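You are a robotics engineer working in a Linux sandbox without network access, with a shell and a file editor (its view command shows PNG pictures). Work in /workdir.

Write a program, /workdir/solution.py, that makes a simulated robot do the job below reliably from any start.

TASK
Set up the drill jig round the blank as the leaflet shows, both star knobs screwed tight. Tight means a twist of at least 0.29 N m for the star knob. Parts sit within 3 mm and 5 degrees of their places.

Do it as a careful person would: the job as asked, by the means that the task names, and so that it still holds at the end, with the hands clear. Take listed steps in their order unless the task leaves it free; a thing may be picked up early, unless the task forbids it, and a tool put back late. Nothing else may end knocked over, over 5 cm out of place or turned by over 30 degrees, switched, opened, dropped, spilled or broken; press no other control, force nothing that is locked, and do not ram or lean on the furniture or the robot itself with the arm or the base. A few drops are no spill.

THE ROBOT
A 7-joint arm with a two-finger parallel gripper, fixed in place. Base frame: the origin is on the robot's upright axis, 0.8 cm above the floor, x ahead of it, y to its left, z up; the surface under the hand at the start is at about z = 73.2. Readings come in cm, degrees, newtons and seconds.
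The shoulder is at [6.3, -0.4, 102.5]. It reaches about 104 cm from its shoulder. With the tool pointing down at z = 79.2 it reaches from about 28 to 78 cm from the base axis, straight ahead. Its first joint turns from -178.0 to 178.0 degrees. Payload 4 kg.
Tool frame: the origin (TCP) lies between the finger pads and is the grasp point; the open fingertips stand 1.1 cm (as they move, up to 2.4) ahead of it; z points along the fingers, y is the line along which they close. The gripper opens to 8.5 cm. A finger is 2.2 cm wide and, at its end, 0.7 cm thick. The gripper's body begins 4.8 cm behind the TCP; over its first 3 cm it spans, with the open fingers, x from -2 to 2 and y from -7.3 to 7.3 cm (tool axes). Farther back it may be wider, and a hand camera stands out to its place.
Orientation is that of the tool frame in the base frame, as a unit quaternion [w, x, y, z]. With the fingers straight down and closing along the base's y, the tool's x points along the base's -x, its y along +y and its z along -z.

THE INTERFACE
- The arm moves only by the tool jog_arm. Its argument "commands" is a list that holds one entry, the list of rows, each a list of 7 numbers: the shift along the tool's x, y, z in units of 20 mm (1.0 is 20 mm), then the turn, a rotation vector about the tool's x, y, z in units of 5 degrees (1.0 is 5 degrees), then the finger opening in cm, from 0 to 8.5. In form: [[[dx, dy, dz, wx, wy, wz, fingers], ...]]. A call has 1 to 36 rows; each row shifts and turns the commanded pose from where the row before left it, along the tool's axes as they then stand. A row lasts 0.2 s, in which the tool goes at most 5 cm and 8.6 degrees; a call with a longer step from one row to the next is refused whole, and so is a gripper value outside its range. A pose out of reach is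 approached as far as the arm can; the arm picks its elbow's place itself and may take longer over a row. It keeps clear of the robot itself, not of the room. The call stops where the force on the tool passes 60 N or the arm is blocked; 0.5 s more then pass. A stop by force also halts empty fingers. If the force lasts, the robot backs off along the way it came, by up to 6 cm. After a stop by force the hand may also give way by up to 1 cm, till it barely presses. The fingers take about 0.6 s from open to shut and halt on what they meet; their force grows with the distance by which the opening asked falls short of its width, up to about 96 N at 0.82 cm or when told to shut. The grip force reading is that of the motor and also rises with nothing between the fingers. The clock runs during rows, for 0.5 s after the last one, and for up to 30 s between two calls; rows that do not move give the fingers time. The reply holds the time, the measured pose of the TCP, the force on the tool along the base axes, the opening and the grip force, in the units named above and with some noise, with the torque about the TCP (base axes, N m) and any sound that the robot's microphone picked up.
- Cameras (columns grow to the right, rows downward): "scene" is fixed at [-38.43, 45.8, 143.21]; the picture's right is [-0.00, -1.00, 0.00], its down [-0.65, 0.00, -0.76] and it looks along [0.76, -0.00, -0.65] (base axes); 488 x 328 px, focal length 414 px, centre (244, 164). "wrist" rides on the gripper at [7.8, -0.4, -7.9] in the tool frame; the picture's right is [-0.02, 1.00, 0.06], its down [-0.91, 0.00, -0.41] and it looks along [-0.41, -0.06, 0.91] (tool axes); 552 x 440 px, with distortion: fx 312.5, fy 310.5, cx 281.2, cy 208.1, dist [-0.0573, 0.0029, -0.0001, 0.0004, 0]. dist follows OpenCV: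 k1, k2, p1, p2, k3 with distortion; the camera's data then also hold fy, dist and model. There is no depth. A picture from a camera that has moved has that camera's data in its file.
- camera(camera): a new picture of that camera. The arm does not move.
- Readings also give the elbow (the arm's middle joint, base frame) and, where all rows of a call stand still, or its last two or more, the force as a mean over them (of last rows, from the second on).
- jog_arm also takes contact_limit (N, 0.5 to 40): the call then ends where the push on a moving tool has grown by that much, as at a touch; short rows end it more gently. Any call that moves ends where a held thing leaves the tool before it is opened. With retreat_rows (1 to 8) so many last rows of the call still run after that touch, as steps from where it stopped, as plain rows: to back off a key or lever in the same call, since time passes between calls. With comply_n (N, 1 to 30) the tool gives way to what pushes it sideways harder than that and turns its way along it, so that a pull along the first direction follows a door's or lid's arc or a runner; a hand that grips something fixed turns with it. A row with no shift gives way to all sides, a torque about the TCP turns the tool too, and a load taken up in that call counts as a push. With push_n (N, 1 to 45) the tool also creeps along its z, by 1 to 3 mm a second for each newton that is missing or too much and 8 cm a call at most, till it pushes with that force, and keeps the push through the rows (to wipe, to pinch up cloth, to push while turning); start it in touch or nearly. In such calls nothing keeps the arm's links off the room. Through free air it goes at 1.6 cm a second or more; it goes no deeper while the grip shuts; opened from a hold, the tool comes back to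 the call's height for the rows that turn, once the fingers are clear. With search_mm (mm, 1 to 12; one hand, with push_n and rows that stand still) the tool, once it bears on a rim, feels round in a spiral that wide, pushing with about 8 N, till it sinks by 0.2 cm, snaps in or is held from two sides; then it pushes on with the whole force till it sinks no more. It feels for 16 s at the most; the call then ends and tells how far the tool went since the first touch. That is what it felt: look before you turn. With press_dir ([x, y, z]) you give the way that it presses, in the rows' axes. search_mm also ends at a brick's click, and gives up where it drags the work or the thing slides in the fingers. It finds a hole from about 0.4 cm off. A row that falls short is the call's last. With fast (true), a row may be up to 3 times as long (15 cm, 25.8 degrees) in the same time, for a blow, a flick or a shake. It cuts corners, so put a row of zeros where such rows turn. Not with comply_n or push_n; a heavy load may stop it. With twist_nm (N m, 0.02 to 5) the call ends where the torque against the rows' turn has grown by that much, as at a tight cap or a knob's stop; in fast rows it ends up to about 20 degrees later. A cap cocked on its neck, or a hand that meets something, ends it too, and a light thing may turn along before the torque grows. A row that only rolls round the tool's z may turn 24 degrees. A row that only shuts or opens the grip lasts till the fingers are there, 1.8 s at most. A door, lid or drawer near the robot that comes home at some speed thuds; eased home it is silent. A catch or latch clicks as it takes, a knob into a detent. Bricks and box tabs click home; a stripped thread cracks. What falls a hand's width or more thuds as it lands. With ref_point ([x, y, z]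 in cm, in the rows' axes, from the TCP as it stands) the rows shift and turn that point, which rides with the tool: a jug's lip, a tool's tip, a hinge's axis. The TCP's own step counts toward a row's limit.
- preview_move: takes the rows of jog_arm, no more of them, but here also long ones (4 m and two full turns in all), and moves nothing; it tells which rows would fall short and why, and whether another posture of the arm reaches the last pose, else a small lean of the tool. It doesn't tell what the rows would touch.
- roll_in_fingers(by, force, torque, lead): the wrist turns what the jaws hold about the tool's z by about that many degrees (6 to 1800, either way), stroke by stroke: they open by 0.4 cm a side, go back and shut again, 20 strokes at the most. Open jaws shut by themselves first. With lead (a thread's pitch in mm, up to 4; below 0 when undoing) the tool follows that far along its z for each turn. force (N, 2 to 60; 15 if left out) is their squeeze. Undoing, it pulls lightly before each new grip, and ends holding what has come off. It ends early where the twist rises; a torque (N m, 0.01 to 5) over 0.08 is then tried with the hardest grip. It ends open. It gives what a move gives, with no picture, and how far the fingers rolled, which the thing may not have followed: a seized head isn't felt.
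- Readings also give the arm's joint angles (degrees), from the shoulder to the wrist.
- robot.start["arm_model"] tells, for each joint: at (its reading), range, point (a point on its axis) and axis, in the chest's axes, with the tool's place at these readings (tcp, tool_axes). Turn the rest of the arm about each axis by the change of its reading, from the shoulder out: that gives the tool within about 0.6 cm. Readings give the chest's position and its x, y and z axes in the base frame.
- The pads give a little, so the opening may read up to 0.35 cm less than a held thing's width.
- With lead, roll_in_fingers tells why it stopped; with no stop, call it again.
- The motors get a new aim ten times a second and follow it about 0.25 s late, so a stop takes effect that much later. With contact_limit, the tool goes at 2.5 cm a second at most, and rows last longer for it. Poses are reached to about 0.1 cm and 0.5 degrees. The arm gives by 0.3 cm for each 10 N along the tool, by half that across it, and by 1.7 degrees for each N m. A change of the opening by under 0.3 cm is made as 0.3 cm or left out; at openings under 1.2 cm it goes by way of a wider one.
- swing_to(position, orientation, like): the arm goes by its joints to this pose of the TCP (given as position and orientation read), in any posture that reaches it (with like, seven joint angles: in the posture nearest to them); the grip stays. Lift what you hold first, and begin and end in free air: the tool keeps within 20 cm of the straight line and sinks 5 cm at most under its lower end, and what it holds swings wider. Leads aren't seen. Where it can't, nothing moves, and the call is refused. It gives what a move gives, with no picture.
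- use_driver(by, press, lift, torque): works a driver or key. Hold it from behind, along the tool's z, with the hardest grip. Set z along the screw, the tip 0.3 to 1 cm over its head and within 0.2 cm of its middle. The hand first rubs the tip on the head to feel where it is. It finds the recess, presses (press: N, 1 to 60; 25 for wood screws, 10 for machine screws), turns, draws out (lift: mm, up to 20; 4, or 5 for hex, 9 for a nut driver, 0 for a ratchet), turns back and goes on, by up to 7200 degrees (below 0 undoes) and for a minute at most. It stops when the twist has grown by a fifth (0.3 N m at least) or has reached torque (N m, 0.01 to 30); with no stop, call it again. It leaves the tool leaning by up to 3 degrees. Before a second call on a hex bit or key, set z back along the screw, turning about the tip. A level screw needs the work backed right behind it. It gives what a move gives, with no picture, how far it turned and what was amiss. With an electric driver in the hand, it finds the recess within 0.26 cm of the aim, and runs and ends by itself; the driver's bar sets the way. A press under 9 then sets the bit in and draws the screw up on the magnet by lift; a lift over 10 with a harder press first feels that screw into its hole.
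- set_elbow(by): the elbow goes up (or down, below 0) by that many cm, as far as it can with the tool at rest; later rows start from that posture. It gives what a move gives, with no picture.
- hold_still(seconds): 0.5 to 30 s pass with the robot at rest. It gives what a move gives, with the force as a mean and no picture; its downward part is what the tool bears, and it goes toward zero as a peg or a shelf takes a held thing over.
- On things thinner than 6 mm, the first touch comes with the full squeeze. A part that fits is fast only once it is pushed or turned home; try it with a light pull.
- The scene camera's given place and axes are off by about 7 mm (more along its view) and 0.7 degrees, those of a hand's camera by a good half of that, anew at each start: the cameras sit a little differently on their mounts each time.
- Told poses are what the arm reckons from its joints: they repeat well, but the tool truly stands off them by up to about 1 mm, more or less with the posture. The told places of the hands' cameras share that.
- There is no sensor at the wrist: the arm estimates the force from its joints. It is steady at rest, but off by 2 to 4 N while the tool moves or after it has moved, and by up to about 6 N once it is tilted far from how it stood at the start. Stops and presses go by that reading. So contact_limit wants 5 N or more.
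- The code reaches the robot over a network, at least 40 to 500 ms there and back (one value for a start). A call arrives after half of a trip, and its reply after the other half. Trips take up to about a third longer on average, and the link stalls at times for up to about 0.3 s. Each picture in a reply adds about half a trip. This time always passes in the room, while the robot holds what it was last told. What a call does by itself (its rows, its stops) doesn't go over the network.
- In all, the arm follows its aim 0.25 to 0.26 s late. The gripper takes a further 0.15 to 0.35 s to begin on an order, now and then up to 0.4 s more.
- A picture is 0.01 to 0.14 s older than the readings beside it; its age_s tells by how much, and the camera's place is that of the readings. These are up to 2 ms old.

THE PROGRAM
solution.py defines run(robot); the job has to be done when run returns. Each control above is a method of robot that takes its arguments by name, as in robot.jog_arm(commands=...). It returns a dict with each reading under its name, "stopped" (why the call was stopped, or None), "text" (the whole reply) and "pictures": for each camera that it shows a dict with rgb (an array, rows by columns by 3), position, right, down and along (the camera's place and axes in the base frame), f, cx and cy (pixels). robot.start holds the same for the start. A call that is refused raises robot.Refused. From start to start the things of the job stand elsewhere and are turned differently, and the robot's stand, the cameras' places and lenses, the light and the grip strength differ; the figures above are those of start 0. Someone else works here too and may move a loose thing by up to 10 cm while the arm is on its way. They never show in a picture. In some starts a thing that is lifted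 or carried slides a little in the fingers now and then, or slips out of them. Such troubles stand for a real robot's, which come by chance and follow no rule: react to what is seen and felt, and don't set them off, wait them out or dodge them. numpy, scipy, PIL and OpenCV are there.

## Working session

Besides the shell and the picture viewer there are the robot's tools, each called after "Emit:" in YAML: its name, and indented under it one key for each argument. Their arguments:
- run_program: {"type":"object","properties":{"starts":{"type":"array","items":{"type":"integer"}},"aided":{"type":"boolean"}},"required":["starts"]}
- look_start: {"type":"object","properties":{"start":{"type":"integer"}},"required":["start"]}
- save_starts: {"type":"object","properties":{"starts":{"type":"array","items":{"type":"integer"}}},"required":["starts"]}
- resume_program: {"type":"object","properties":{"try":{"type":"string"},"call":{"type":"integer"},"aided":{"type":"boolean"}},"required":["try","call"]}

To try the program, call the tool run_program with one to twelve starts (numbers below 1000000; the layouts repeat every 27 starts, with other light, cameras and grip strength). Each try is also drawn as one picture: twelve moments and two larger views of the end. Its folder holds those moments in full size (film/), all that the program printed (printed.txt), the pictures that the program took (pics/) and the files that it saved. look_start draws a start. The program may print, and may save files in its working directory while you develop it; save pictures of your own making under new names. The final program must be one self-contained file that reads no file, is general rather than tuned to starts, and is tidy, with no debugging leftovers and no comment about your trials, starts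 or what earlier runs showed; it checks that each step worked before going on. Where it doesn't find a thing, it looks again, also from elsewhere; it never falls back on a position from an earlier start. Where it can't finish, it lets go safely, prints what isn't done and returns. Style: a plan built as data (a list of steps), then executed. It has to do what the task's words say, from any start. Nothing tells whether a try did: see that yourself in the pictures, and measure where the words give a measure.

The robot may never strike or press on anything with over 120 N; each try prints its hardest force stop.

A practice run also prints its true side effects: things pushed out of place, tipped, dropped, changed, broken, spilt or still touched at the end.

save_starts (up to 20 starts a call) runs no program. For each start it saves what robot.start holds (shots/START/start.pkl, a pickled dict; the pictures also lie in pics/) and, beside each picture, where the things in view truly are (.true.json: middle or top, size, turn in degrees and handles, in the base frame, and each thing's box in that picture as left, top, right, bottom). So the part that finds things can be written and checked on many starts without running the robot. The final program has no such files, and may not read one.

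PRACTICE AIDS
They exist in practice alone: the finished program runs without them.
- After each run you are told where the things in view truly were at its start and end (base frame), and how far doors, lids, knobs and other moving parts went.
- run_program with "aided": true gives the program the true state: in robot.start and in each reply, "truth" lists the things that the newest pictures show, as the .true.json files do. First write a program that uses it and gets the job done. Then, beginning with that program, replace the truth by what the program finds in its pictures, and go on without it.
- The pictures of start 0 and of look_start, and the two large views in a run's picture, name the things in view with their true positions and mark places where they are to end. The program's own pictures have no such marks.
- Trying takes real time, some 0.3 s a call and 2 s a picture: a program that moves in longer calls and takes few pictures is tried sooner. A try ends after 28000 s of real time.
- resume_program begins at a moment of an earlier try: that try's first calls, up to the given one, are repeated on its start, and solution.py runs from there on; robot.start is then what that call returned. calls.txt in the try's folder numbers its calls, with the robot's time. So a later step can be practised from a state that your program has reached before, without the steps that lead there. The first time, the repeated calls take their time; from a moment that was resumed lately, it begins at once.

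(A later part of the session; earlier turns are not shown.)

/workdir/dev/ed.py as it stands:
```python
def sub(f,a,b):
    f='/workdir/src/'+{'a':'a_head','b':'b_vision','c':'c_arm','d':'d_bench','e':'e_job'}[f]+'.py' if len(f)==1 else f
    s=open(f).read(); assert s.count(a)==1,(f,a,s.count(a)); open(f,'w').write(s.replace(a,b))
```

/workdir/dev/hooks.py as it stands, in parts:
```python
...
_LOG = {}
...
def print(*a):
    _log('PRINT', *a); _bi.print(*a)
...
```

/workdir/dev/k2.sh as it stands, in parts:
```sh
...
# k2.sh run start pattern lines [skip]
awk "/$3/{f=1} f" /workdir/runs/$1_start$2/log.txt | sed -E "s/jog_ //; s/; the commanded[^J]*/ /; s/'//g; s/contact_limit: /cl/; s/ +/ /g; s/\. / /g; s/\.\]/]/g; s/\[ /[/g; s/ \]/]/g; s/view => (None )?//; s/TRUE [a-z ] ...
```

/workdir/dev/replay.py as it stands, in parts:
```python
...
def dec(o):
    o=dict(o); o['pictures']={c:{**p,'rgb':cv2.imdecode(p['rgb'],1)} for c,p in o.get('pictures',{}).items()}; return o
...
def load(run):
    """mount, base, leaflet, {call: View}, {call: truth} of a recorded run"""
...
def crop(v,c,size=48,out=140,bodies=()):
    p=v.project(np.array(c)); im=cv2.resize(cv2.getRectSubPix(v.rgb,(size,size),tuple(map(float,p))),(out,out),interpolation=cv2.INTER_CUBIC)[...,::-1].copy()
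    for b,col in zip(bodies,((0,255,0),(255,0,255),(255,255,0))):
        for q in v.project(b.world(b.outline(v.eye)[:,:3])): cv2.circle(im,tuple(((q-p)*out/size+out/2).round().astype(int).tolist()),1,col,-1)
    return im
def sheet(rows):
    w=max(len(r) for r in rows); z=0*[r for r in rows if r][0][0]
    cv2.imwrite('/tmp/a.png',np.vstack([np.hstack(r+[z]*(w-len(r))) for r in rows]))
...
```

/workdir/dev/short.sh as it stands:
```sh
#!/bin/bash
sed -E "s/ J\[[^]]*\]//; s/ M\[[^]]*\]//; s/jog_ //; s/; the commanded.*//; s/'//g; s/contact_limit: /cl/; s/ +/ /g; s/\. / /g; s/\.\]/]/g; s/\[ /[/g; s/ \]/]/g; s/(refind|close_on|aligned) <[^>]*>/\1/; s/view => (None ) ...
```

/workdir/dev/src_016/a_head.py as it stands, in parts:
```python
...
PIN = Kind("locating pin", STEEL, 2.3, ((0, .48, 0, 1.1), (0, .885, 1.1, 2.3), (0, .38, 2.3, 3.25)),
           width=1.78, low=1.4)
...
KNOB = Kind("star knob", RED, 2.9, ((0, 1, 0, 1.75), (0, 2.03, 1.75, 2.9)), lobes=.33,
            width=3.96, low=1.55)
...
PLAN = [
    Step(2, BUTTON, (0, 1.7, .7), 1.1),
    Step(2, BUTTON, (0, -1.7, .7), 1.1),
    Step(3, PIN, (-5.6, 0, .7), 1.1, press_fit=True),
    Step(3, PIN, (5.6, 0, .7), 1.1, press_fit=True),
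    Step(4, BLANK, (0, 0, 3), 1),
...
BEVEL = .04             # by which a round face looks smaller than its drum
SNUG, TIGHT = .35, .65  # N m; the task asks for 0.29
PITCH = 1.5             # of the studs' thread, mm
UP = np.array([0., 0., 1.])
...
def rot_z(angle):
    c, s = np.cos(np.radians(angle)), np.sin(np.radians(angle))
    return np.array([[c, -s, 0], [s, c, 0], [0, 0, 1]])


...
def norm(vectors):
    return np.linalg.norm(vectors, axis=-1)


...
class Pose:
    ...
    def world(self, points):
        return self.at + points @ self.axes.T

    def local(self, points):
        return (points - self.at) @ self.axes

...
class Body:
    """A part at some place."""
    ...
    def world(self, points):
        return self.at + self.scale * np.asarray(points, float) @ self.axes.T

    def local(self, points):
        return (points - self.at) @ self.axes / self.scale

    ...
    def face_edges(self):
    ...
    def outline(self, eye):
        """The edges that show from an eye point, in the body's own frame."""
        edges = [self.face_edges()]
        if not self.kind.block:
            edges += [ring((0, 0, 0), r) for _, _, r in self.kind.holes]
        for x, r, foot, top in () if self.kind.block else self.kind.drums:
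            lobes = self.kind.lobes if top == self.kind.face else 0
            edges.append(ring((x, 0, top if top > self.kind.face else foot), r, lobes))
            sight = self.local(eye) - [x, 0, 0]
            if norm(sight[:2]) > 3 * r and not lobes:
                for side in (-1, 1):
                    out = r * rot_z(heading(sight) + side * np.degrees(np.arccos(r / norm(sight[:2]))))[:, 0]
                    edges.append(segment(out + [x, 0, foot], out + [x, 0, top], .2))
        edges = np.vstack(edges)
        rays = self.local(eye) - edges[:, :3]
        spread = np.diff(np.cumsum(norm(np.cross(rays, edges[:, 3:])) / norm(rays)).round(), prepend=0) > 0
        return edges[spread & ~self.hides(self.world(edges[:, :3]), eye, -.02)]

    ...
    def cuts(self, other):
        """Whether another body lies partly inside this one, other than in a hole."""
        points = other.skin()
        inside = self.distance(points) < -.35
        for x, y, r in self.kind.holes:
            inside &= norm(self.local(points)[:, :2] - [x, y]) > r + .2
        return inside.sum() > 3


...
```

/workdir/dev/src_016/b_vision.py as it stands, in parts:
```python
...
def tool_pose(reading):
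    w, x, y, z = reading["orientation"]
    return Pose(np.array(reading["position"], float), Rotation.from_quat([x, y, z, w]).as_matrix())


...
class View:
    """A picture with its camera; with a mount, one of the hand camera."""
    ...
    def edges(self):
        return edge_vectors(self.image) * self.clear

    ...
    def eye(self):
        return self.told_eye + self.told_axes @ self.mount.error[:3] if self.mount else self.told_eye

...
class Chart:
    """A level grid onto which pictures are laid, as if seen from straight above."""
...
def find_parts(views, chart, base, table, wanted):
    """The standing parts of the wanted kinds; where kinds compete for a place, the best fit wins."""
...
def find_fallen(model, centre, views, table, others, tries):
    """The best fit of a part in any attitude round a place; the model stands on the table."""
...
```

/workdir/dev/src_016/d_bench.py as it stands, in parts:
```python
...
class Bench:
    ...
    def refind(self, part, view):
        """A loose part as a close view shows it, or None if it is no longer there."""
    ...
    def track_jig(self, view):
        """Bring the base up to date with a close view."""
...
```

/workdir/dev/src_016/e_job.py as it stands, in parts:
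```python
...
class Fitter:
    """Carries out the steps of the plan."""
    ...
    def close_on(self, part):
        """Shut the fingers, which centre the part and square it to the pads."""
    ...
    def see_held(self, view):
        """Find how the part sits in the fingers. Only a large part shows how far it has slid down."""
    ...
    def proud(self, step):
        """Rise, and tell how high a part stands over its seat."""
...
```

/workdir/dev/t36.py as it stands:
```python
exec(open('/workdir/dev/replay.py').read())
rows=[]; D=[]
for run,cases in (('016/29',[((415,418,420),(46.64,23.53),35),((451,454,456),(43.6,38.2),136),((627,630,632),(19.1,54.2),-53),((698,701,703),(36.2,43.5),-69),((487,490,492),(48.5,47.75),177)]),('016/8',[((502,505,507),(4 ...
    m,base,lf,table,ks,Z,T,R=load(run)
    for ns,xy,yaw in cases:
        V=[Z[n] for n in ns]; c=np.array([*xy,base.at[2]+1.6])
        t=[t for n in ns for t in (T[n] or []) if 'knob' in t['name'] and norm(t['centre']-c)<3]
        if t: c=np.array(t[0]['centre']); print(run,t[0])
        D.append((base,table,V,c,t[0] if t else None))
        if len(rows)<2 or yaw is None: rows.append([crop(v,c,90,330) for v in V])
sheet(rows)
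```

View /tmp/a.png

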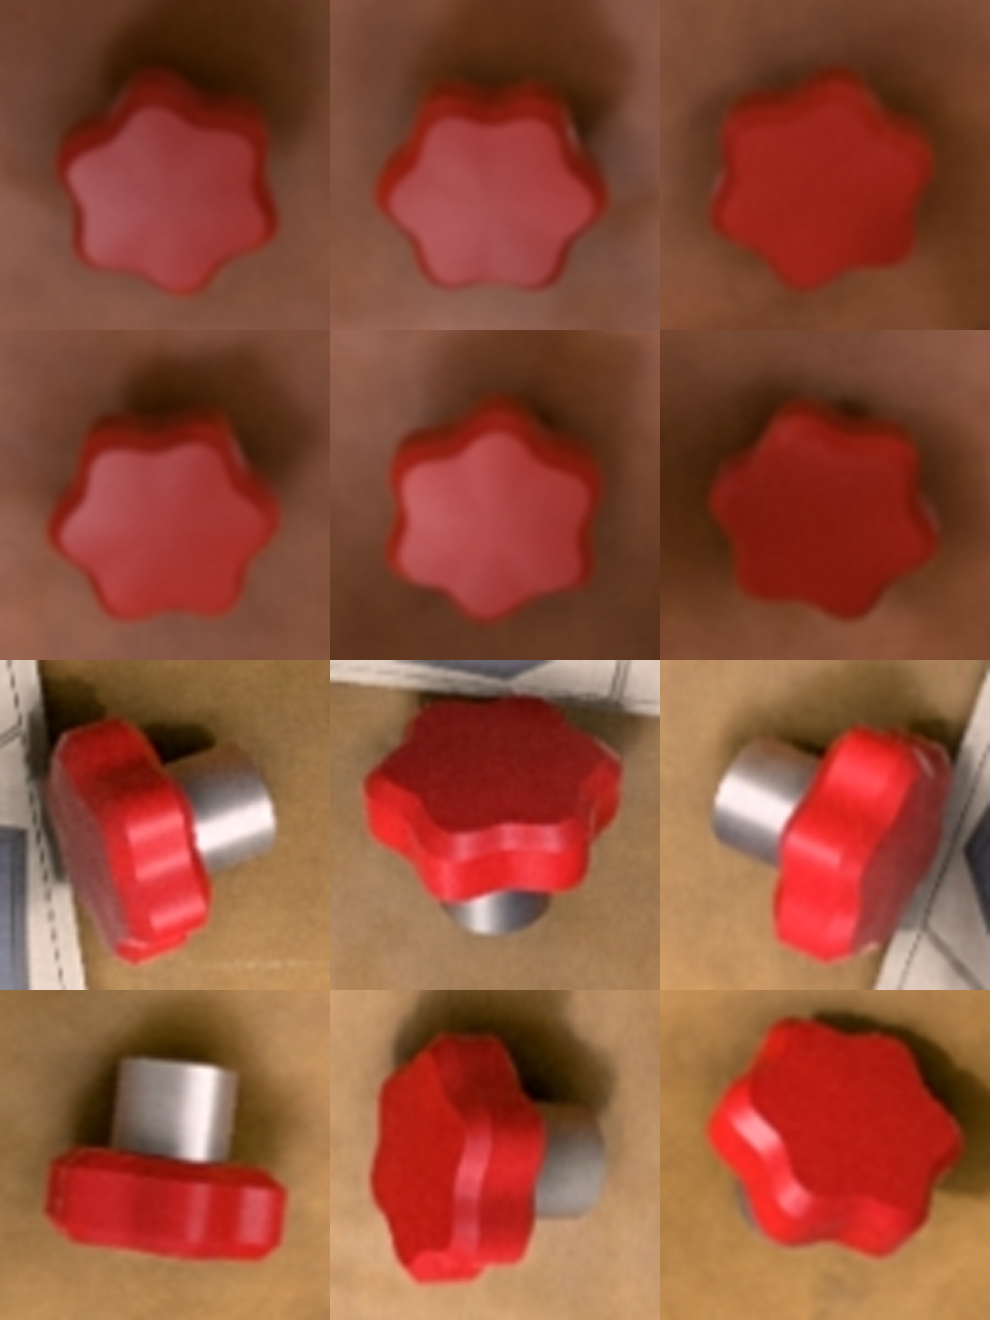

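```bash
cd /workdir && cat dev/t29.py; cat dev/common.py | head -20; cat >> dev/t36.py <<'E'
out0=Body.outline
def variant(mode,cut=0.):
    def outline(self,eye):
        e=out0(self,eye)
        if not self.kind.lobes or not mode: return e
        s=self.local(eye)-2.9*UP; near=(e[:,2]>2.89)&(e[:,:2]@s[:2]>cut*2*norm(s))
        if mode==1: return e[~near]
        e[near,:3]*=[.89,.89,1.085]; return e
    Body.outline=outline
for mode,cut in ((0,0),(1,0),(1,.1),(2,0),(2,.15)):
    variant(mode,cut); o=[]
    for base,table,V,c,t in D:
        b=find_fallen(replace(base,kind=KNOB),c+[.3,-.3,.2],V,table,[base],16); mid=b.world(1.575*UP)
        o.append('%.2f/%+.2f t%.0f m%.2f'%(norm((mid-c)[:2]),mid[2]-c[2],b.tip,b.match))
    print(mode,cut,' | '.join(o).replace('0.','.'))
E
python3 dev/t36.py | grep -v name
```

```text
# the close-view steps on the pictures of a recorded run
exec(open('/workdir/dev/replay.py').read()); import re
exec(open('/workdir/dev/hooks.py').read().split('for _n in')[0].replace('def print','def _print'))
run=sys.argv[1]; m,base,lf,table,ks,Z,T,R=load(run)
class Rb: start=dec(R[0][2])
f=Fitter(Rb); b=f.bench; arm=f.arm; arm.mount=m; b.base,b.leaflet,b.table=base,lf,table; K={k.name:k for k in NAME.values()}; call=0; step=None
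view=lambda n: View(dec(R[n][2])['pictures']['wrist'],m,R[n-1][2]['opening'])
for line in open('/workdir/runs/%s_start%s/log.txt'%tuple(run.split('/'))):
    g=re.match(r'    (\d+) (pic|t)',line)
    if g:
        if g[2]=='pic': n=int(g[1]); _LOG['truth']=T.get(n)
        else: call=int(g[1]); arm.pose=tool_pose(R[call][2]); arm.opening=R[call][2]['opening']
    g=re.match(r'attempt #(\d+)',line)
    if g: step=PLAN[int(g[1])]; b.done=PLAN[:int(g[1])]; print('\n'+step.kind.name,end=': ')
    g=re.match(r'  (refind|close_on) <([a-z ]+) \[(.*?)\] y(\S+) ',line)
    if g:
        p=Body(K[g[2]],np.array(g[3].split(),float),rot_z(float(g[4])),base.scale)
        if g[1]=='refind': s=b.refind(p,view(n)); print('refind',s and '%.2f'%s.match,end=' ')
        else: arm.grip=lambda x:0; f.close_on(p)
    try:
        if line.startswith('  see_held'): v=view(n); f.see_held(v); print('| held %.2f'%arm.held.match,_true(arm.pose.carry(arm.held)).split('err')[-1][:20],'jig %.2f'%b.track_jig(v).match,end=' ')
        if line.startswith('  proud'):
            arm.held=None; arm.rise=lambda d:0; arm.look=lambda:view(n); M=[]; fit0=fit
            def fit(*a,**k): r=fit0(*a,**k); M.append(r); return r
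            h=f.proud(step); fit=fit0; print('| proud %.2f jig %.2f m %.2f'%(h,M[0].match,max(x.match for x in M[1:])),end=' ')
    except Trouble as e: print('TROUBLE',e,end=' ')
import pickle,glob,time,sys,os,json
exec(''.join(open(f).read() for f in sorted(glob.glob('/workdir/src/*.py'))))
np.set_printoptions(precision=2,suppress=True,linewidth=200)
def load5(d):
    L=pickle.load(open(d+'/log.pkl','rb')); st=L[0][1]
    m=Mount(st,st['pictures']['wrist']); b=spot_base(View(st['pictures']['scene']),Chart([6,0],np.eye(3),100,100,.3),75.8)
    V=[View(o['pictures']['wrist'],m,r['opening']) for t,o,r in L[1:7]]
    S=[(v,outline_base(v,b.top)) for v in V]
    base=calibrate(m,[s for s in S if s[1]])
    V=[View(o['pictures']['wrist'],m,r['opening']) for t,o,r in L[1:7]]
    V2=[View(o['pictures']['wrist'],m,r['opening']) for t,o,r in L[7:15]]
    T={}
    for t,o,r in L:
        for th in o.get('truth',[]):
            T[(th['name'],round(th['centre'][0]),round(th['centre'][1]))]=th
    TT=[]
    for th in T.values():
        if not any(u['name']==th['name'] and np.hypot(*(np.array(u['centre'])-th['centre'])[:2])<1 for u in TT): TT.append(th)
    return L,m,base,V,V2,TT
NAME={'rest button':BUTTON,'locating pin':PIN,'aluminium blank':BLANK,'spacer':SPACER,'bush plate':PLATE,'gold drill bush':GOLD_BUSH,'black drill bush':BLACK_BUSH,'thick washer':WASHER,'star knob':KNOB,'jig base':BASE}
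0 0 .05/+.19 t8 m.72 | .06/+.13 t8 m.72 | .11/+.18 t9 m.78 | .09/+.10 t9 m.72 | .11/+.15 t12 m.66 | 1.46/+1.01 t125 m.57 | .06/+.04 t68 m.69 | .22/-.03 t9 m.76
1 0 .12/+.14 t4 m.82 | .25/+.35 t20 m.68 | .04/+.13 t1 m.82 | .05/+.09 t6 m.81 | .04/+.18 t2 m.68 | 1.02/+.94 t18 m.59 | .08/+.12 t61 m.81 | .29/-.02 t1 m.80
1 0.1 .13/+.13 t5 m.79 | .25/+.34 t20 m.68 | .04/+.12 t1 m.80 | .05/+.08 t5 m.78 | .09/+.23 t13 m.66 | .04/-.03 t64 m.74 | .08/+.12 t61 m.80 | .28/-.04 t2 m.80
2 0 .15/+.08 t3 m.81 | .10/+.10 t2 m.76 | .07/+.08 t2 m.86 | .02/+.03 t2 m.85 | .07/+.13 t1 m.68 | .11/-.03 t59 m.75 | .08/+.08 t60 m.82 | .29/-.07 t1 m.82
2 0.15 .15/+.06 t2 m.76 | .03/+.09 t3 m.69 | .08/+.06 t2 m.84 | .01/+.04 t2 m.81 | .07/+.14 t2 m.66 | .03/+.03 t62 m.77 | .07/+.08 t60 m.81 | .30/-.08 t1 m.80
```

```bash
cd /workdir && python3 - <<'E'
exec(open('dev/ed.py').read())
sub('a','''        edges = [self.face_edges()]
        if not self.kind.block:
''','''        edges = [self.face_edges()]
        if self.kind.lobes:
            edges[0][edges[0][:, :2] @ self.local(eye)[:2] > 0, :3] *= CHAMFER
        if not self.kind.block:
''')
sub('a','''SNUG, TIGHT =''','''CHAMFER = .89, .89, 1.085   # scales the star's rim to the edge that shows on its near side
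SNUG, TIGHT =''')
E
cat > dev/t37.py <<'E'
# knob single-view steps, old and new outline
exec(open('/workdir/dev/replay.py').read()); import re
exec(open('/workdir/dev/hooks.py').read().split('for _n in')[0].replace('def print','def _print'))
for run in sys.argv[1:]:
  m,base,lf,table,ks,Z,T,R=load(run)
  class Rb: start=dec(R[0][2])
  for CHAMFER in ((1,1,1),(.89,.89,1.085)):
    f=Fitter(Rb); b=f.bench; arm=f.arm; arm.mount=m; b.base,b.leaflet,b.table=base,lf,table; step=None; o=[]
    view=lambda n: View(dec(R[n][2])['pictures']['wrist'],m,R[n-1][2]['opening'])
    V=[Z[k] for k in ks[6:14]]; chart=Chart(lf.at-10*lf.axes[:,0],lf.axes,30,46,.12)
    o.append('S'+','.join('%.2f'%p.match for p in find_parts(V,chart,base,table,[KNOB]*3)))
    for line in open('/workdir/runs/%s_start%s/log.txt'%tuple(run.split('/'))):
        g=re.match(r'    (\d+) (pic|t)',line)
        if g:
            if g[2]=='pic': n=int(g[1]); _LOG['truth']=T.get(n)
            else: call=int(g[1]); arm.pose=tool_pose(R[call][2]); arm.opening=R[call][2]['opening']
        g=re.match(r'attempt #(\d+)',line)
        if g: step=PLAN[int(g[1])]; b.done=PLAN[:int(g[1])]
        if not step or step.kind is not KNOB: continue
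        g=re.match(r'  (refind|close_on) <([a-z ]+) \[(.*?)\] y(\S+) ',line)
        if g:
            p=Body(KNOB,np.array(g[3].split(),float),rot_z(float(g[4])),base.scale)
            if g[1]=='refind': s=b.refind(p,view(n)); o.append('R%.2f e%.2f'%(s.match,min(norm((s.at-t['centre'])[:2]) for t in T[n])) if s else 'R-')
            else: arm.grip=lambda x:0; f.close_on(s or p)
        try:
            if line.startswith('  see_held'): v=view(n); x=arm.held.at[0]; f.see_held(v); o.append('H%.2f dx%.2f'%(arm.held.match,arm.held.at[0]-x)); b.track_jig(v)
            if line.startswith('  proud'):
                arm.held=None; arm.rise=lambda d:0; arm.look=lambda:view(n); M=[]; fit0=fit
                def fit(*a,**k): r=fit0(*a,**k); M.append(r); return r
                h=f.proud(step); fit=fit0; o.append('P%.2f h%.2f |'%(max(x.match for x in M[1:]),h))
        except Trouble as e: o.append('TROUBLE')
    print(run,' '.join(o).replace('0.','.'))
E
cat dev/par.sh; (python3 dev/t37.py 013/11 013/13 013/22 016/28 > /tmp/o1 & python3 dev/t37.py 013/5 013/24 016/4 016/27 > /tmp/o2; wait; cat /tmp/o1 /tmp/o2)
```

```text
#!/bin/bash
# par.sh script "args1" "args2" [v]: two halves at once, joined in /tmp/a.png
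export OMP_NUM_THREADS=1 OPENBLAS_NUM_THREADS=1; python3 $1 /tmp/b1.png $2 & python3 $1 /tmp/b2.png $3; wait
python3 -c "
import cv2,numpy as np
a,b=cv2.imread('/tmp/b1.png'),cv2.imread('/tmp/b2.png'); ax=0 if '$4' else 1; n=max(a.shape[1-ax],b.shape[1-ax])
a,b=[np.pad(i,[(0,(n-i.shape[k])*(k!=ax)) for k in (0,1)]+[(0,0)]) for i in (a,b)]; cv2.imwrite('/tmp/a.png',np.concatenate([a,b],ax))"
013/11 S.74,.74 R.61 e.09 H.64 dx-.15 P.59 h.03 | R.60 e26.09 R.61 e1.50 H.60 dx-.11 P.64 h.04 |
013/11 S.80,.74 R.76 e.03 H.70 dx-.13 P.80 h-.01 | R.50 e25.95 R.81 e1.46 H.66 dx-.11 P.82 h-.01 |
013/13 S.78,.74 R.62 e12.00 H.61 dx-.16 P.55 h.07 | R.62 e.19 H.60 dx-.09 P.59 h.07 |
013/13 S.86,.84 R.76 e11.97 H.63 dx-.13 P.78 h-.05 | R.77 e.12 H.61 dx-.09 P.78 h.06 |
013/22 S.69,.67 R.58 e.02 H.61 dx-.11 P.56 h-.00 | R.58 e23.35 H.60 dx-.04 P.53 h.02 |
013/22 S.82,.79 R.73 e.01 H.64 dx-.09 P.79 h-.01 | R.76 e23.31 H.65 dx-.05 P.72 h-.01 |
016/28 S.67,.66 R.55 e.16 H.51 dx-.03 P.61 h.06 | R.62 e27.12 R- R.64 e12.00 H.51 dx-.09 P.58 h.10 |
016/28 S.81,.71 R.61 e.11 H.54 dx-.04 P.81 h.05 | R.78 e27.03 R- R.77 e11.92 H.61 dx-.09 P.83 h.10 |
013/5 S.73,.70 R.53 e.08 H.50 dx-.05 P.52 h.04 | R.59 e23.85 R.55 e9.54 H.51 dx-.07 P.59 h.08 |
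013/5 S.84,.82 R.71 e.05 H.56 dx-.04 P.75 h.03 | R.79 e23.82 R.77 e9.52 H.56 dx-.07 P.85 h.09 |
013/24 S.76,.72 R.64 e.15 H.70 dx-.08 P.66 h.07 | R.61 e18.27 H.70 dx-.04 P.64 h.07 |
013/24 S.86,.81 R.80 e.09 H.76 dx-.06 P.87 h.01 | R.76 e18.21 H.74 dx-.05 P.82 h.06 |
016/4 S.77,.76 R.54 e24.58 H.51 dx-.09 P.57 h.07 | R.55 e.03 H.49 dx-.07 P.61 h.03 |
016/4 S.88,.83 R.73 e24.63 H.57 dx-.07 P.82 h.08 | R.77 e.01 H.58 dx-.04 P.80 h.03 |
016/27 S.76,.72 R.57 e.06 H.51 dx-.10 P.60 h.00 | R.70 e17.26 H.55 dx-.10 P.66 h.01 |
016/27 S.88,.87 R.81 e.06 H.62 dx-.06 P.80 h-.05 | R.82 e17.22 H.65 dx-.08 P.80 h.02 |
```

```bash
cd /workdir && grep -h "track_jig" runs/01[346]_start*/log.txt | python3 -c "
import sys,re,numpy as np
a=[(float(re.search(r' m([\d.]+)>',l)[1]),np.linalg.norm(np.array(re.search(r'err \[(.*?)\]',l)[1].split(),float)[:2])) for l in sys.stdin if 'TRUE jig base' in l]
a=np.array(a); print(len(a),np.percentile(a[:,0],[0,1,5,25,50]),np.percentile(a[:,1],[50,95,99,100])); print(a[np.argsort(a[:,0])[:12]].round(2).tolist()); print(a[np.argsort(-a[:,1])[:6]].round(2).tolist())"; awk '/^    420 pic/{f=1} f' runs/016_start29/log.txt | head -6 | cut -c1-150; grep -n "torque" dev/x3.py | cut -c1-200; grep -h "roll" runs/014_start{1,7,8}/log.txt | sed -E "s/.*'by': ([0-9]+).*'torque': ([0-9.]+).*-> <\[([^]]*)\] \[ *([^ ]*).*M\[.* ([^ ]+) *\] op[^ ]* (.*) J.*/\1 \2 [\3] az\4 M\5 \6/; s/.*(the twist at the wrist rose to the torque asked for)/&/; s/the twist at the wrist rose to the torque asked for/TIGHT/" | head -40
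```

```text
980 [0.67 0.76 0.8  0.95 0.99] [0.06082763 0.14142136 0.32523982 0.97672924]
[[0.67, 0.98], [0.72, 0.14], [0.73, 0.31], [0.74, 0.05], [0.75, 0.03], [0.75, 0.12], [0.75, 0.12], [0.76, 0.05], [0.76, 0.05], [0.76, 0.04], [0.76, 0.11], [0.77, 0.08]]
[[0.67, 0.98], [0.98, 0.38], [0.98, 0.36], [0.84, 0.36], [0.98, 0.36], [0.98, 0.35]]
    420 pic 105
  inspect <star knob [46.81 23.53 74.17] y-176.7 t11.5 m0.88> => <star knob [46.59 23.33 74.45] y125.7 t11.8 m0.84> TRUE star knob err [-0.05 -0.2   0
  survey => None 
     <star knob [46.37 23.76 74.24] y62.8 t0.0 m0.73>
     <star knob [46.59 23.33 74.45] y125.7 t11.8 m0.84>
attempt #14:star knob
1080 0.45 [51.27 36.56 85.54] az-155.04 M-0.02  830.0 
1080 0.45 [51.26 36.55 85.56] az-145.7 M-0.03  710.0 
1080 0.45 [51.28 36.56 85.61] az-145.81 M0.1  720.0 
1080 0.45 [51.22 36.55 85.64] az22.6 M0.01 TIGHT 244.0 
1080 0.45 [35.33 47.48 85.56] az-129.58 M-0.02  830.0 
1080 0.45 [35.32 47.46 85.51] az-129.94 M-0.02  720.0 
1080 0.45 [35.3  47.4  85.52] az-129.95 M0.12  720.0 
1080 0.45 [35.33 47.44 85.6 ] az41.94 M-0.05 TIGHT 225.0 
1080 0.45 [56.36 30.22 83.96] az-166.45 M0.06  720.0 
1080 0.45 [56.43 30.23 83.9 ] az-156.82 M0.05  710.0 
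1080 0.45 [56.34 30.19 83.9 ] az-157.52 M-0.08  720.0 
1080 0.45 [56.28 30.24 83.94] az21.79 M0.05 TIGHT 224.0 
1080 0.45 [51.11 47.09 83.72] az-134.61 M0.06  820.0 
1080 0.45 [51.13 47.16 83.85] az-124.97 M0.04  710.0 
1080 0.45 [51.15 47.05 83.86] az-125.59 M0.01  720.0 
1080 0.45 [51.06 47.08 83.99] az-18.19 M0. TIGHT 70.0 
1080 0.45 [54.63 36.05 85.07] az-147.01 M0.25  820.0 
1080 0.45 [54.61 35.87 85.11] az-147.22 M0.08  720.0 
1080 0.45 [54.62 35.97 85.33] az-147.48 M0.14  720.0 
1080 0.45 [54.43 35.62 85.42] az-13.55 M0.05 TIGHT 275.0 
1080 0.45 [39.54 47.93 85.26] az-134.46 M0.16  830.0 
1080 0.45 [39.55 47.98 85.14] az-134.46 M0.22  720.0 
1080 0.45 [39.55 47.99 85.2 ] az-134.35 M0.23  720.0 
1080 0.45 [39.51 47.86 85.16] az18.76 M0.12 TIGHT 244.0 
```

```bash
cd /workdir && python3 - <<'E'
exec(open('dev/ed.py').read())
sub('a','''        return inside.sum() > 3
''','''        return inside.sum() > 3 or norm(self.middle - other.middle) < .8
''')
E
grep -n PRINT runs/016_start32/log.txt | cut -c1-100; n=$(grep -n "missed the washer" runs/016_start32/log.txt | head -1 | cut -d: -f1); sed -n "$((n-16)),$((n+60))p" runs/016_start32/log.txt | dev/short.sh | grep -vE "^ <| g8.5 ->" | cut -c1-150 | head -44
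```

```text
144:PRINT Picture 3 of the leaflet: the locating pin is not where it was.
198:PRINT Picture 3 of the leaflet: the locating pin is not where it was.
266:PRINT Picture 3 of the leaflet: the locating pin is not where it was.
326:PRINT Picture 3 of the leaflet: the locating pin is not where it was.
422:PRINT Picture 3 of the leaflet: INJ locating pin.
534:PRINT Picture 4 of the leaflet: INJ blank.
801:PRINT Picture 8 of the leaflet: INJ washer.
840:PRINT Picture 8 of the leaflet: the fingers missed the washer.
881:PRINT Picture 8 of the leaflet: the fingers missed the washer.
922:PRINT Picture 8 of the leaflet: the fingers missed the washer.
963:PRINT Picture 8 of the leaflet: the fingers missed the washer.
1004:PRINT Picture 8 of the leaflet: the fingers missed the washer.
1009:PRINT FAILED 13
 532 pic 152
 534 pic 153
 inspect <washer [50.6 39.04 74.22] y-154.4 t5.4 m0.85> => <washer [50.55 39.16 73.94] y51.3 t0.0 m0.88> 
 survey => None 
attempt #13:washer
pick <washer [50.55 39.16 73.94] y51.3 t0.0 m0.88> #13:washer
 535 t1384 n25 g5.1 -> <[50.6 39.19 80.95] [-38.54 -0.15 0.07]> F[-1 -0 1] op5.12/0 
 536 pic 154
 refind <washer [50.51 39.16 73.94] y0.0 t0.0 m0.79> 
 537 t1386 n4 g4.1 {cl12} -> <[50.48 39.17 79.4] [-38.9 -0.15 0.07]> F[1 -1 1] op4.12/0 
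 538 t1388 n8 g4.1 {cl12} -> <[50.56 39.2 76.77] [-38.64 0.29 -0.14]> F[-2 -2 8] op4.16/1 
 539 t1390 n1 g0.0 -> <[50.55 39.28 76.95] [-38.64 0.51 -0.06]> F[-1 -1 10] op0.00/46 
PRINT Picture 8 of the leaflet: the fingers missed the washer.
let_go
 540 t1392 n1 g1.1 -> <[50.55 39.29 77] [-38.64 0.51 -0.06]> F[1 -1 2] op1.08/0 
 541 t1395 n8 g1.1 -> <[50.56 39.11 91.43] [-38.64 0.51 -0.06]> F[-1 -1 0] op1.08/0 
 542 t1396 n1 g1.1 -> <[50.57 39.29 91.92] [-38.64 0.51 -0.06]> F[-0 0 0] op1.08/0 
 544 pic 155
 546 pic 156
 548 pic 157
 550 pic 158
 552 pic 159
 554 pic 160
 556 pic 161
 558 pic 162
 560 pic 163
 561 t1446 set_ n1 g0.0 {by: 30} -> <[51.33 37.18 86.91] [-58.05 0.21 -0.14]> F[1 0 2] op8.52/0 SHORT
 563 pic 164
 565 pic 165
 inspect <washer [51.34 40.35 74.14] y-103.8 t8.0 m0.83> => <washer [51.19 40.44 73.94] y102.7 t0.0 m0.88> ERR [-0.01 0.04 -0.06] tilt 180 yaw -166.0
 survey => None 
attempt #13:washer
pick <washer [51.19 40.44 73.94] y102.7 t0.0 m0.88> #13:washer
 566 t1466 n25 g5.1 -> <[51.23 40.54 80.98] [-35.28 -0.29 0.15]> F[-0 -2 0] op5.12/0 
 567 pic 166
 refind <washer [51.18 40.44 73.94] y102.7 t0.0 m0.79> ERR [-0.02 0.04 -0.06] tilt 180 yaw -166.0
 568 t1468 n4 g4.1 {cl12} -> <[51.21 40.36 79.4] [-35.28 -0.29 0.15]> F[1 -1 1] op4.12/0 
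 569 t1471 n8 g4.1 {cl12} -> <[51.21 40.5 76.79] [-35.38 -0.04 -0.25]> F[-1 -2 8] op4.16/1 
 570 t1473 n1 g0.0 -> <[51.24 40.64 76.87] [-35.28 0.44 0.14]> F[1 -0 7] op0.00/51 
PRINT Picture 8 of the leaflet: the fingers missed the washer.
let_go
 571 t1475 n1 g1.1 -> <[51.21 40.62 76.91] [-35.28 0.33 0.1]> F[0 -1 2] op1.08/0 
 572 t1477 n8 g1.1 -> <[51.13 40.51 91.54] [-35.89 0.29 -0.15]> F[-1 -2 1] op1.08/0 
 573 t1478 n1 g1.1 -> <[51.25 40.64 91.91] [-35.02 0.29 -0.15]> F[-0 -1 1] op1.08/0 
```

```bash
cd /workdir && python3 dev/replay.py 2 016/32:536,567; sed -n 138,330p runs/016_start32/log.txt | grep -E "inspect|refind|^pick|locating pin \[" | dev/short.sh | cut -c1-170; grep -h -B7 "close_on <washer" runs/01[46]_start*/log.txt | grep -A7 -E "^pick <washer \[.* 7[34]\.[0-9]* *\]" | dev/short.sh | grep -E "^pick|n1 g0|n8" | cut -c1-120 | head -24
```

```text
pick <pin [22.36 60.56 73.94] y46.2 t0.0 m0.77> #3:pin
 refind 
 inspect <pin [18.08 62.13 75.09] y7.3 t93.3 m0.58> => <pin [18.87 64.12 73.94] y0.1 t0.0 m0.57> ERR [2.47 2.52 0.34] tilt 90 yaw 80.0
 inspect <pin [12.15 48.69 77.11] y179.8 t173.5 m0.43> => <pin [13.9 48.31 74.33] y-137.6 t53.9 m0.34> ERR [-3.11 -14.01 0.73] tilt 90 yaw 80.0
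 <pin [18.87 64.12 73.94] y0.1 t0.0 m0.57>
pick <pin [18.87 64.12 73.94] y0.1 t0.0 m0.57> #3:pin
 refind 
 inspect <pin [14.89 61.75 73.77] y0.0 t37.2 m0.57> => <pin [17.85 61.55 74.44] y162.0 t71.7 m0.61> ERR [0.38 0.21 0.84] tilt 90 yaw 80.0
 inspect <pin [12.12 48.98 77.38] y52.8 t122.6 m0.51> => <pin [11.85 49.08 74.7] y77.1 t16.6 m0.30> ERR [-4.39 -12.23 1.1] tilt 90 yaw 80.0
 <pin [17.85 61.55 74.44] y162.0 t71.7 m0.61>
pick <pin [17.85 61.55 74.44] y162.0 t71.7 m0.61> #3:pin
 refind <pin [17.85 61.55 74.44] y162.0 t71.7 m0.61> ERR [0.38 0.21 0.84] tilt 90 yaw 80.0
 close_on => None <pin [-2.18 -0 3.33] y2.7 t128.0 m0.61>
pick <pin [24.71 59.12 73.94] y12.0 t0.0 m0.61> #3:pin
 refind 
 inspect <pin [28.01 59.55 74.43] y-170.5 t85.4 m0.67> => <pin [28.61 60.08 74.4] y-161.9 t69.6 m0.70> ERR [1.28 0.32 0.8] tilt 90 yaw -79.0
 <pin [28.61 60.08 74.4] y-161.9 t69.6 m0.70>
pick <pin [28.61 60.08 74.4] y-161.9 t69.6 m0.70> #3:pin
 refind <pin [28.61 60.08 74.4] y-161.9 t69.6 m0.70> ERR [1.28 0.32 0.8] tilt 90 yaw -79.0
 close_on => None <pin [0.69 0 3.21] y-179.4 t136.1 m0.70>
pick <pin [26.13 59.09 73.94] y-36.0 t0.0 m0.70> #3:pin
 refind 
pick <washer [26.94 59.04 74.92] y-0.0 t0.0 m0.89> #13:washer
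 454 t1069 n1 g0.0 -> <[26.97 58.96 77.4] [59.9 -0.13 -0.45]> F[-1 1 0] op2.99/35 
pick <washer [46.99 33.8 74.48] y102.9 t0.0 m0.90> #13:washer
 400 t948 n1 g0.0 -> <[46.93 33.77 76.91] [48.93 0.15 0.06]> F[1 0 -0] op2.96/86 
pick <washer [55.79 32.29 74.93] y49.2 t0.0 m0.79> #13:washer
 430 t907 n8 g4.9 -> <[55.74 32.21 81.7] [24.96 -0.14 -0.09]> F[0 0 -0] op4.96/0 
 433 t911 n8 g3.9 {cl12} -> <[55.91 32.28 77.1] [25.29 0.22 -0.05]> F[0 3 -1] op3.94/0 
 434 t912 n1 g0.0 -> <[55.87 32.33 77.12] [25.29 0.22 -0.05]> F[0 3 -1] op2.55/60 
pick <washer [18.79 59.11 74.24] y102.8 t0.0 m0.91> #12:washer
 321 t607 n8 g4.2 {cl12} -> <[18.84 59.1 76.78] [54.77 -0.05 -0.1]> F[0 1 3] op4.16/0 
 322 t609 n1 g0.0 -> <[18.82 59.09 76.77] [55.03 0.05 -0.15]> F[0 1 3] op2.92/44 
pick <washer [20.02 68.26 74.24] y-103.0 t0.0 m0.91> #13:washer
 364 t706 n8 g4.2 {cl12} -> <[20.09 68.24 76.78] [22.96 0.16 0.2]> F[-0 1 2] op4.24/0 
 365 t708 n1 g0.0 -> <[20.08 68.24 76.78] [22.96 0.16 0.2]> F[-0 1 2] op2.88/44 
```

View /tmp/a.png

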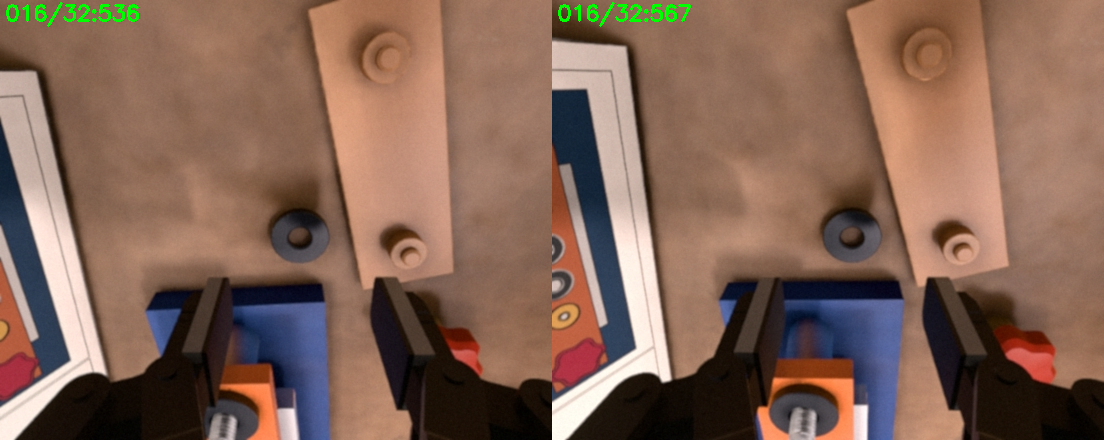

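```bash
cd /workdir && grep -B6 "inspect <locating" runs/016_start32/log.txt | grep -E "pic|inspect" | awk '/pic/{printf "%s ",$1} /inspect/{sub(/.*=> <locating pin /,""); print}' | cut -c1-150; grep -h "inspect <" runs/01[46]_start*/log.txt | grep TRUE | python3 -c "
import sys,re,numpy as np,collections
o=collections.defaultdict(list)
for l in sys.stdin:
    g=re.search(r'=> <([a-z ]+) \[.*?\] y\S+ t(\S+) m(\S+)> TRUE ([a-z ]+) err \[(.*?)\] tilt (\S+)',l)
    if g and g[1].split()[-1]==g[4].split()[-1]:
        e=np.linalg.norm(np.array(g[5].split(),float)[:2]); o[g[1]].append('%.0f/%s m%s e%.1f'%(float(g[2]),g[6],g[3][1:],e))
for k,v in o.items(): print(k,'; '.join(v))"
```

```text
114 117 119 [18.87 64.12 73.94] y0.1 t0.0 m0.57> TRUE locating pin err [2.47 2.52 0.34] tilt 90 yaw 80.0
121 123 125 [13.9  48.31 74.33] y-137.6 t53.9 m0.34> TRUE locating pin err [ -3.11 -14.01   0.73] tilt 90 yaw 80.0
148 151 153 [17.85 61.55 74.44] y162.0 t71.7 m0.61> TRUE locating pin err [0.38 0.21 0.84] tilt 90 yaw 80.0
155 157 159 [11.85 49.08 74.7 ] y77.1 t16.6 m0.30> TRUE locating pin err [ -4.39 -12.23   1.1 ] tilt 90 yaw 80.0
191 194 196 [28.61 60.08 74.4 ] y-161.9 t69.6 m0.70> TRUE locating pin err [1.28 0.32 0.8 ] tilt 90 yaw -79.0
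226 229 231 [26.71 58.97 75.07] y128.5 t96.0 m0.65> TRUE locating pin err [-0.47  0.26  1.47] tilt 90 yaw 50.0
233 235 237 [11.9  48.98 74.76] y77.1 t16.3 m0.30> TRUE locating pin err [-15.85  -8.53   1.16] tilt 90 yaw 50.0
249 252 254 [52.03 24.33 74.79] y-54.8 t87.8 m0.66> TRUE locating pin err [-0.16  0.44  1.19] tilt 90 yaw 30.0
291 294 296 [40.57 31.67 73.94] y-180.0 t0.0 m0.74> TRUE locating pin err [ 0.07 -0.03 -0.06] tilt 0 yaw -72.0
locating pin 85/90 m.74 e0.4; 179/2 m.82 e0.1; 178/6 m.77 e0.1; 0/1 m.78 e0.1; 88/90 m.75 e0.6; 90/90 m.66 e0.5; 110/90 m.67 e0.3; 81/90 m.66 e0.5; 86/90 m.65 e0.5; 173/6 m.79 e0.1; 179/1 m.80 e0.0; 170/3 m.77 e0.1; 94/90 m.68 e0.6; 88/90 m.68 e0.5; 172/12 m.79 e0.1; 173/12 m.76 e0.1; 179/0 m.84 e0.1; 179/0 m.84 e0.1; 180/0 m.85 e0.1; 150/90 m.32 e0.6; 150/90 m.05 e1.9; 0/2 m.00 e5.5; 22/90 m.06 e0.4; 20/90 m.06 e0.4; 174/11 m.83 e0.1; 88/90 m.70 e0.4; 92/90 m.76 e0.5; 92/90 m.72 e0.5; 91/90 m.75 e0.5; 91/90 m.77 e0.5; 88/90 m.69 e0.5; 0/6 m.00 e5.6; 0/6 m.00 e5.6; 0/6 m.00 e5.6; 0/6 m.00 e5.6; 0/6 m.00 e5.6; 8/7 m.73 e0.2; 87/90 m.83 e0.5; 88/90 m.72 e0.5; 0/0 m.76 e0.0; 91/90 m.67 e0.6; 87/90 m.73 e0.6; 0/0 m.85 e0.1; 0/90 m.57 e3.5; 54/90 m.34 e14.4; 72/90 m.61 e0.4; 17/90 m.30 e13.0; 70/90 m.70 e1.3; 96/90 m.65 e0.5; 16/90 m.30 e18.0; 88/90 m.66 e0.5; 0/0 m.74 e0.1; 88/90 m.66 e0.5; 0/0 m.76 e0.2
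spacer 0/0 m.87 e0.1; 0/0 m.87 e0.1; 0/0 m.87 e0.1; 0/0 m.87 e0.1; 0/0 m.87 e0.1; 0/0 m.83 e0.1; 0/0 m.87 e0.0; 0/0 m.82 e0.1; 0/0 m.80 e0.1; 88/90 m.65 e0.3; 89/90 m.85 e0.1; 0/0 m.89 e0.1; 0/0 m.91 e0.0; 0/0 m.96 e0.1; 0/0 m.89 e0.0; 90/90 m.81 e0.1; 89/90 m.79 e0.1
black bush 0/0 m.86 e0.1; 0/0 m.86 e0.0; 0/0 m.82 e0.0; 90/90 m.71 e0.0; 177/180 m.85 e0.1; 91/90 m.79 e0.0; 0/0 m.80 e0.0
washer 0/0 m.89 e0.1; 0/180 m.90 e0.0; 0/0 m.92 e0.1; 0/0 m.89 e0.0; 0/0 m.91 e0.0; 0/0 m.91 e0.0; 0/180 m.88 e0.0; 0/180 m.85 e0.1; 0/180 m.87 e0.1; 0/0 m.93 e0.1; 0/0 m.79 e0.1
blank 6/6 m.98 e0.0; 4/5 m.97 e0.1; 5/5 m.97 e0.0; 5/5 m.98 e0.1; 0/0 m.97 e0.1
star knob 12/0 m.74 e0.3; 9/0 m.79 e0.1; 8/0 m.80 e10.3; 0/0 m.73 e0.0; 86/0 m.62 e14.3; 12/0 m.84 e0.2; 13/0 m.85 e0.2; 10/0 m.66 e0.1; 22/0 m.76 e0.5; 11/0 m.73 e0.1; 9/0 m.79 e0.1; 9/0 m.73 e0.1; 14/63 m.56 e0.9; 68/62 m.69 e0.1
gold bush 177/180 m.84 e0.1; 67/75 m.76 e0.1; 0/5 m.85 e0.1; 0/5 m.87 e0.1; 0/5 m.84 e0.1; 0/5 m.86 e0.1; 0/4 m.85 e0.1; 0/4 m.81 e0.0; 0/4 m.84 e0.1; 0/4 m.85 e0.0; 0/4 m.84 e0.1; 0/0 m.86 e0.0; 0/0 m.86 e0.0; 0/0 m.88 e0.1; 0/0 m.81 e0.0; 75/75 m.83 e0.0; 73/75 m.78 e0.1; 176/180 m.79 e0.1; 67/75 m.69 e0.2
rest button 0/0 m.90 e0.1; 0/0 m.92 e0.1; 90/90 m.88 e0.1; 89/90 m.66 e0.1; 88/90 m.84 e0.1; 178/180 m.90 e0.0; 92/90 m.90 e0.0; 92/90 m.75 e0.0; 91/90 m.86 e0.1; 0/0 m.84 e0.0; 0/0 m.92 e0.0; 0/0 m.80 e0.0; 0/0 m.89 e0.0; 92/90 m.90 e0.0; 91/90 m.90 e0.1; 0/0 m.93 e0.0
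bush plate 4/4 m.99 e0.1
```

```bash
cd /workdir && cat > dev/t38.py <<'E'
# collect all close-view triples of lying pins -> /tmp/pins.pkl
exec(open('/workdir/dev/replay.py').read()); import re
D=[]
for d in sorted(glob.glob('/workdir/runs/01[346]_start*')):
    run=d.split('/')[-1].replace('_start','/'); L=open(d+'/log.txt').read().split('\n'); C=[]; pics=[]
    for l in L:
        g=re.match(r'    (\d+) pic',l)
        if g: pics.append(int(g[1]))
        g=re.search(r'inspect <locating pin \[(.*?)\] y(\S+) t(\S+) .*TRUE locating pin err \[(.*?)\] tilt 90',l)
        if g and norm(np.array(g[4].split(),float)[:2])<4: C.append((pics[-3:],np.array(g[1].split(),float)))
    if not C: continue
    m,base,lf,table,ks,Z,T,R=load(run)
    for ns,at in C:
        t=min((t for n in ns for t in T[n] if 'pin' in t['name']),key=lambda t:norm(t['centre']-at))
        V=[Z[n] for n in ns]; A=np.array([np.eye(3)-np.outer(v.told_axes[:,2],v.told_axes[:,2]) for v in V]); aim=np.linalg.solve(A.sum(0),sum(a@v.told_eye for a,v in zip(A,V)))
        for v in V: v.image=None
        D.append((run,ns,base,table,V,t,aim))
pickle.dump(D,open('/workdir/dev/pins.pkl','wb')); print(len(D))
E
python3 dev/t38.py; cat > dev/t39.py <<'E'
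exec(open('/workdir/dev/replay.py').read())
D=pickle.load(open('/workdir/dev/pins.pkl','rb')); rows=[]
for run,ns,base,table,V,t,aim in D:
    for v in V: v.image=cv2.GaussianBlur(np.float32(v.rgb),(0,0),.8)
    b=find_fallen(replace(base,kind=PIN),aim,V,table,[base],16); c=np.array(t['centre']); e=norm(b.world(1.64*UP)-c)
    print(run,ns[0],'aim%.1f t%.0f m%.2f e%.2f'%(norm(aim-c),b.tip,b.match,e),end='; ')
    if abs(b.tip-90)>5.5 or e>.3: rows.append([crop(v,c,80,200) for v in V]+[crop(v,c,80,200,[b]) for v in V])
sheet(rows[:7])
E
python3 dev/t39.py
```

```text
32
013/22 97 aim0.5 t90 m0.65 e0.09; 013/22 114 aim0.5 t93 m0.68 e0.06; 013/22 145 aim0.5 t93 m0.66 e0.04; 013/22 177 aim0.5 t91 m0.64 e0.05; 014/0 104 aim1.6 t85 m0.75 e0.11; 014/2 135 aim0.4 t82 m0.69 e0.12; 014/22 148 aim0.6 t89 m0.70 e0.09; 014/22 165 aim0.5 t111 m0.67 e0.67; 014/22 181 aim0.2 t82 m0.67 e0.07; 014/22 197 aim0.4 t84 m0.63 e0.14; 014/23 189 aim0.6 t94 m0.68 e0.10; 014/23 205 aim0.7 t88 m0.69 e0.03; 014/3 104 aim1.5 t152 m0.37 e2.12; 014/3 130 aim0.3 t147 m0.04 e2.59; 014/3 181 aim0.3 t0 m0.00 e10.61; 014/3 207 aim1.6 t144 m0.23 e1.63; 014/4 119 aim0.7 t88 m0.69 e0.10; 014/4 157 aim0.5 t91 m0.75 e0.10; 014/4 185 aim0.6 t77 m0.72 e0.06; 014/4 215 aim0.5 t76 m0.73 e0.16; 014/4 245 aim0.6 t91 m0.78 e0.11; 014/4 263 aim0.7 t89 m0.70 e0.08; 016/27 81 aim0.4 t88 m0.81 e0.06; 016/27 98 aim0.4 t88 m0.73 e0.04; 016/28 224 aim1.7 t93 m0.67 e0.09; 016/28 243 aim0.7 t87 m0.71 e0.03; 016/32 114 aim0.6 t6 m0.49 e3.48; 016/32 148 aim0.9 t71 m0.61 e0.34; 016/32 191 aim0.8 t92 m0.70 e0.11; 016/32 226 aim1.2 t96 m0.65 e0.33; 016/32 249 aim0.6 t85 m0.67 e0.12; 016/41 138 aim0.4 t88 m0.65 e0.12; 
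```

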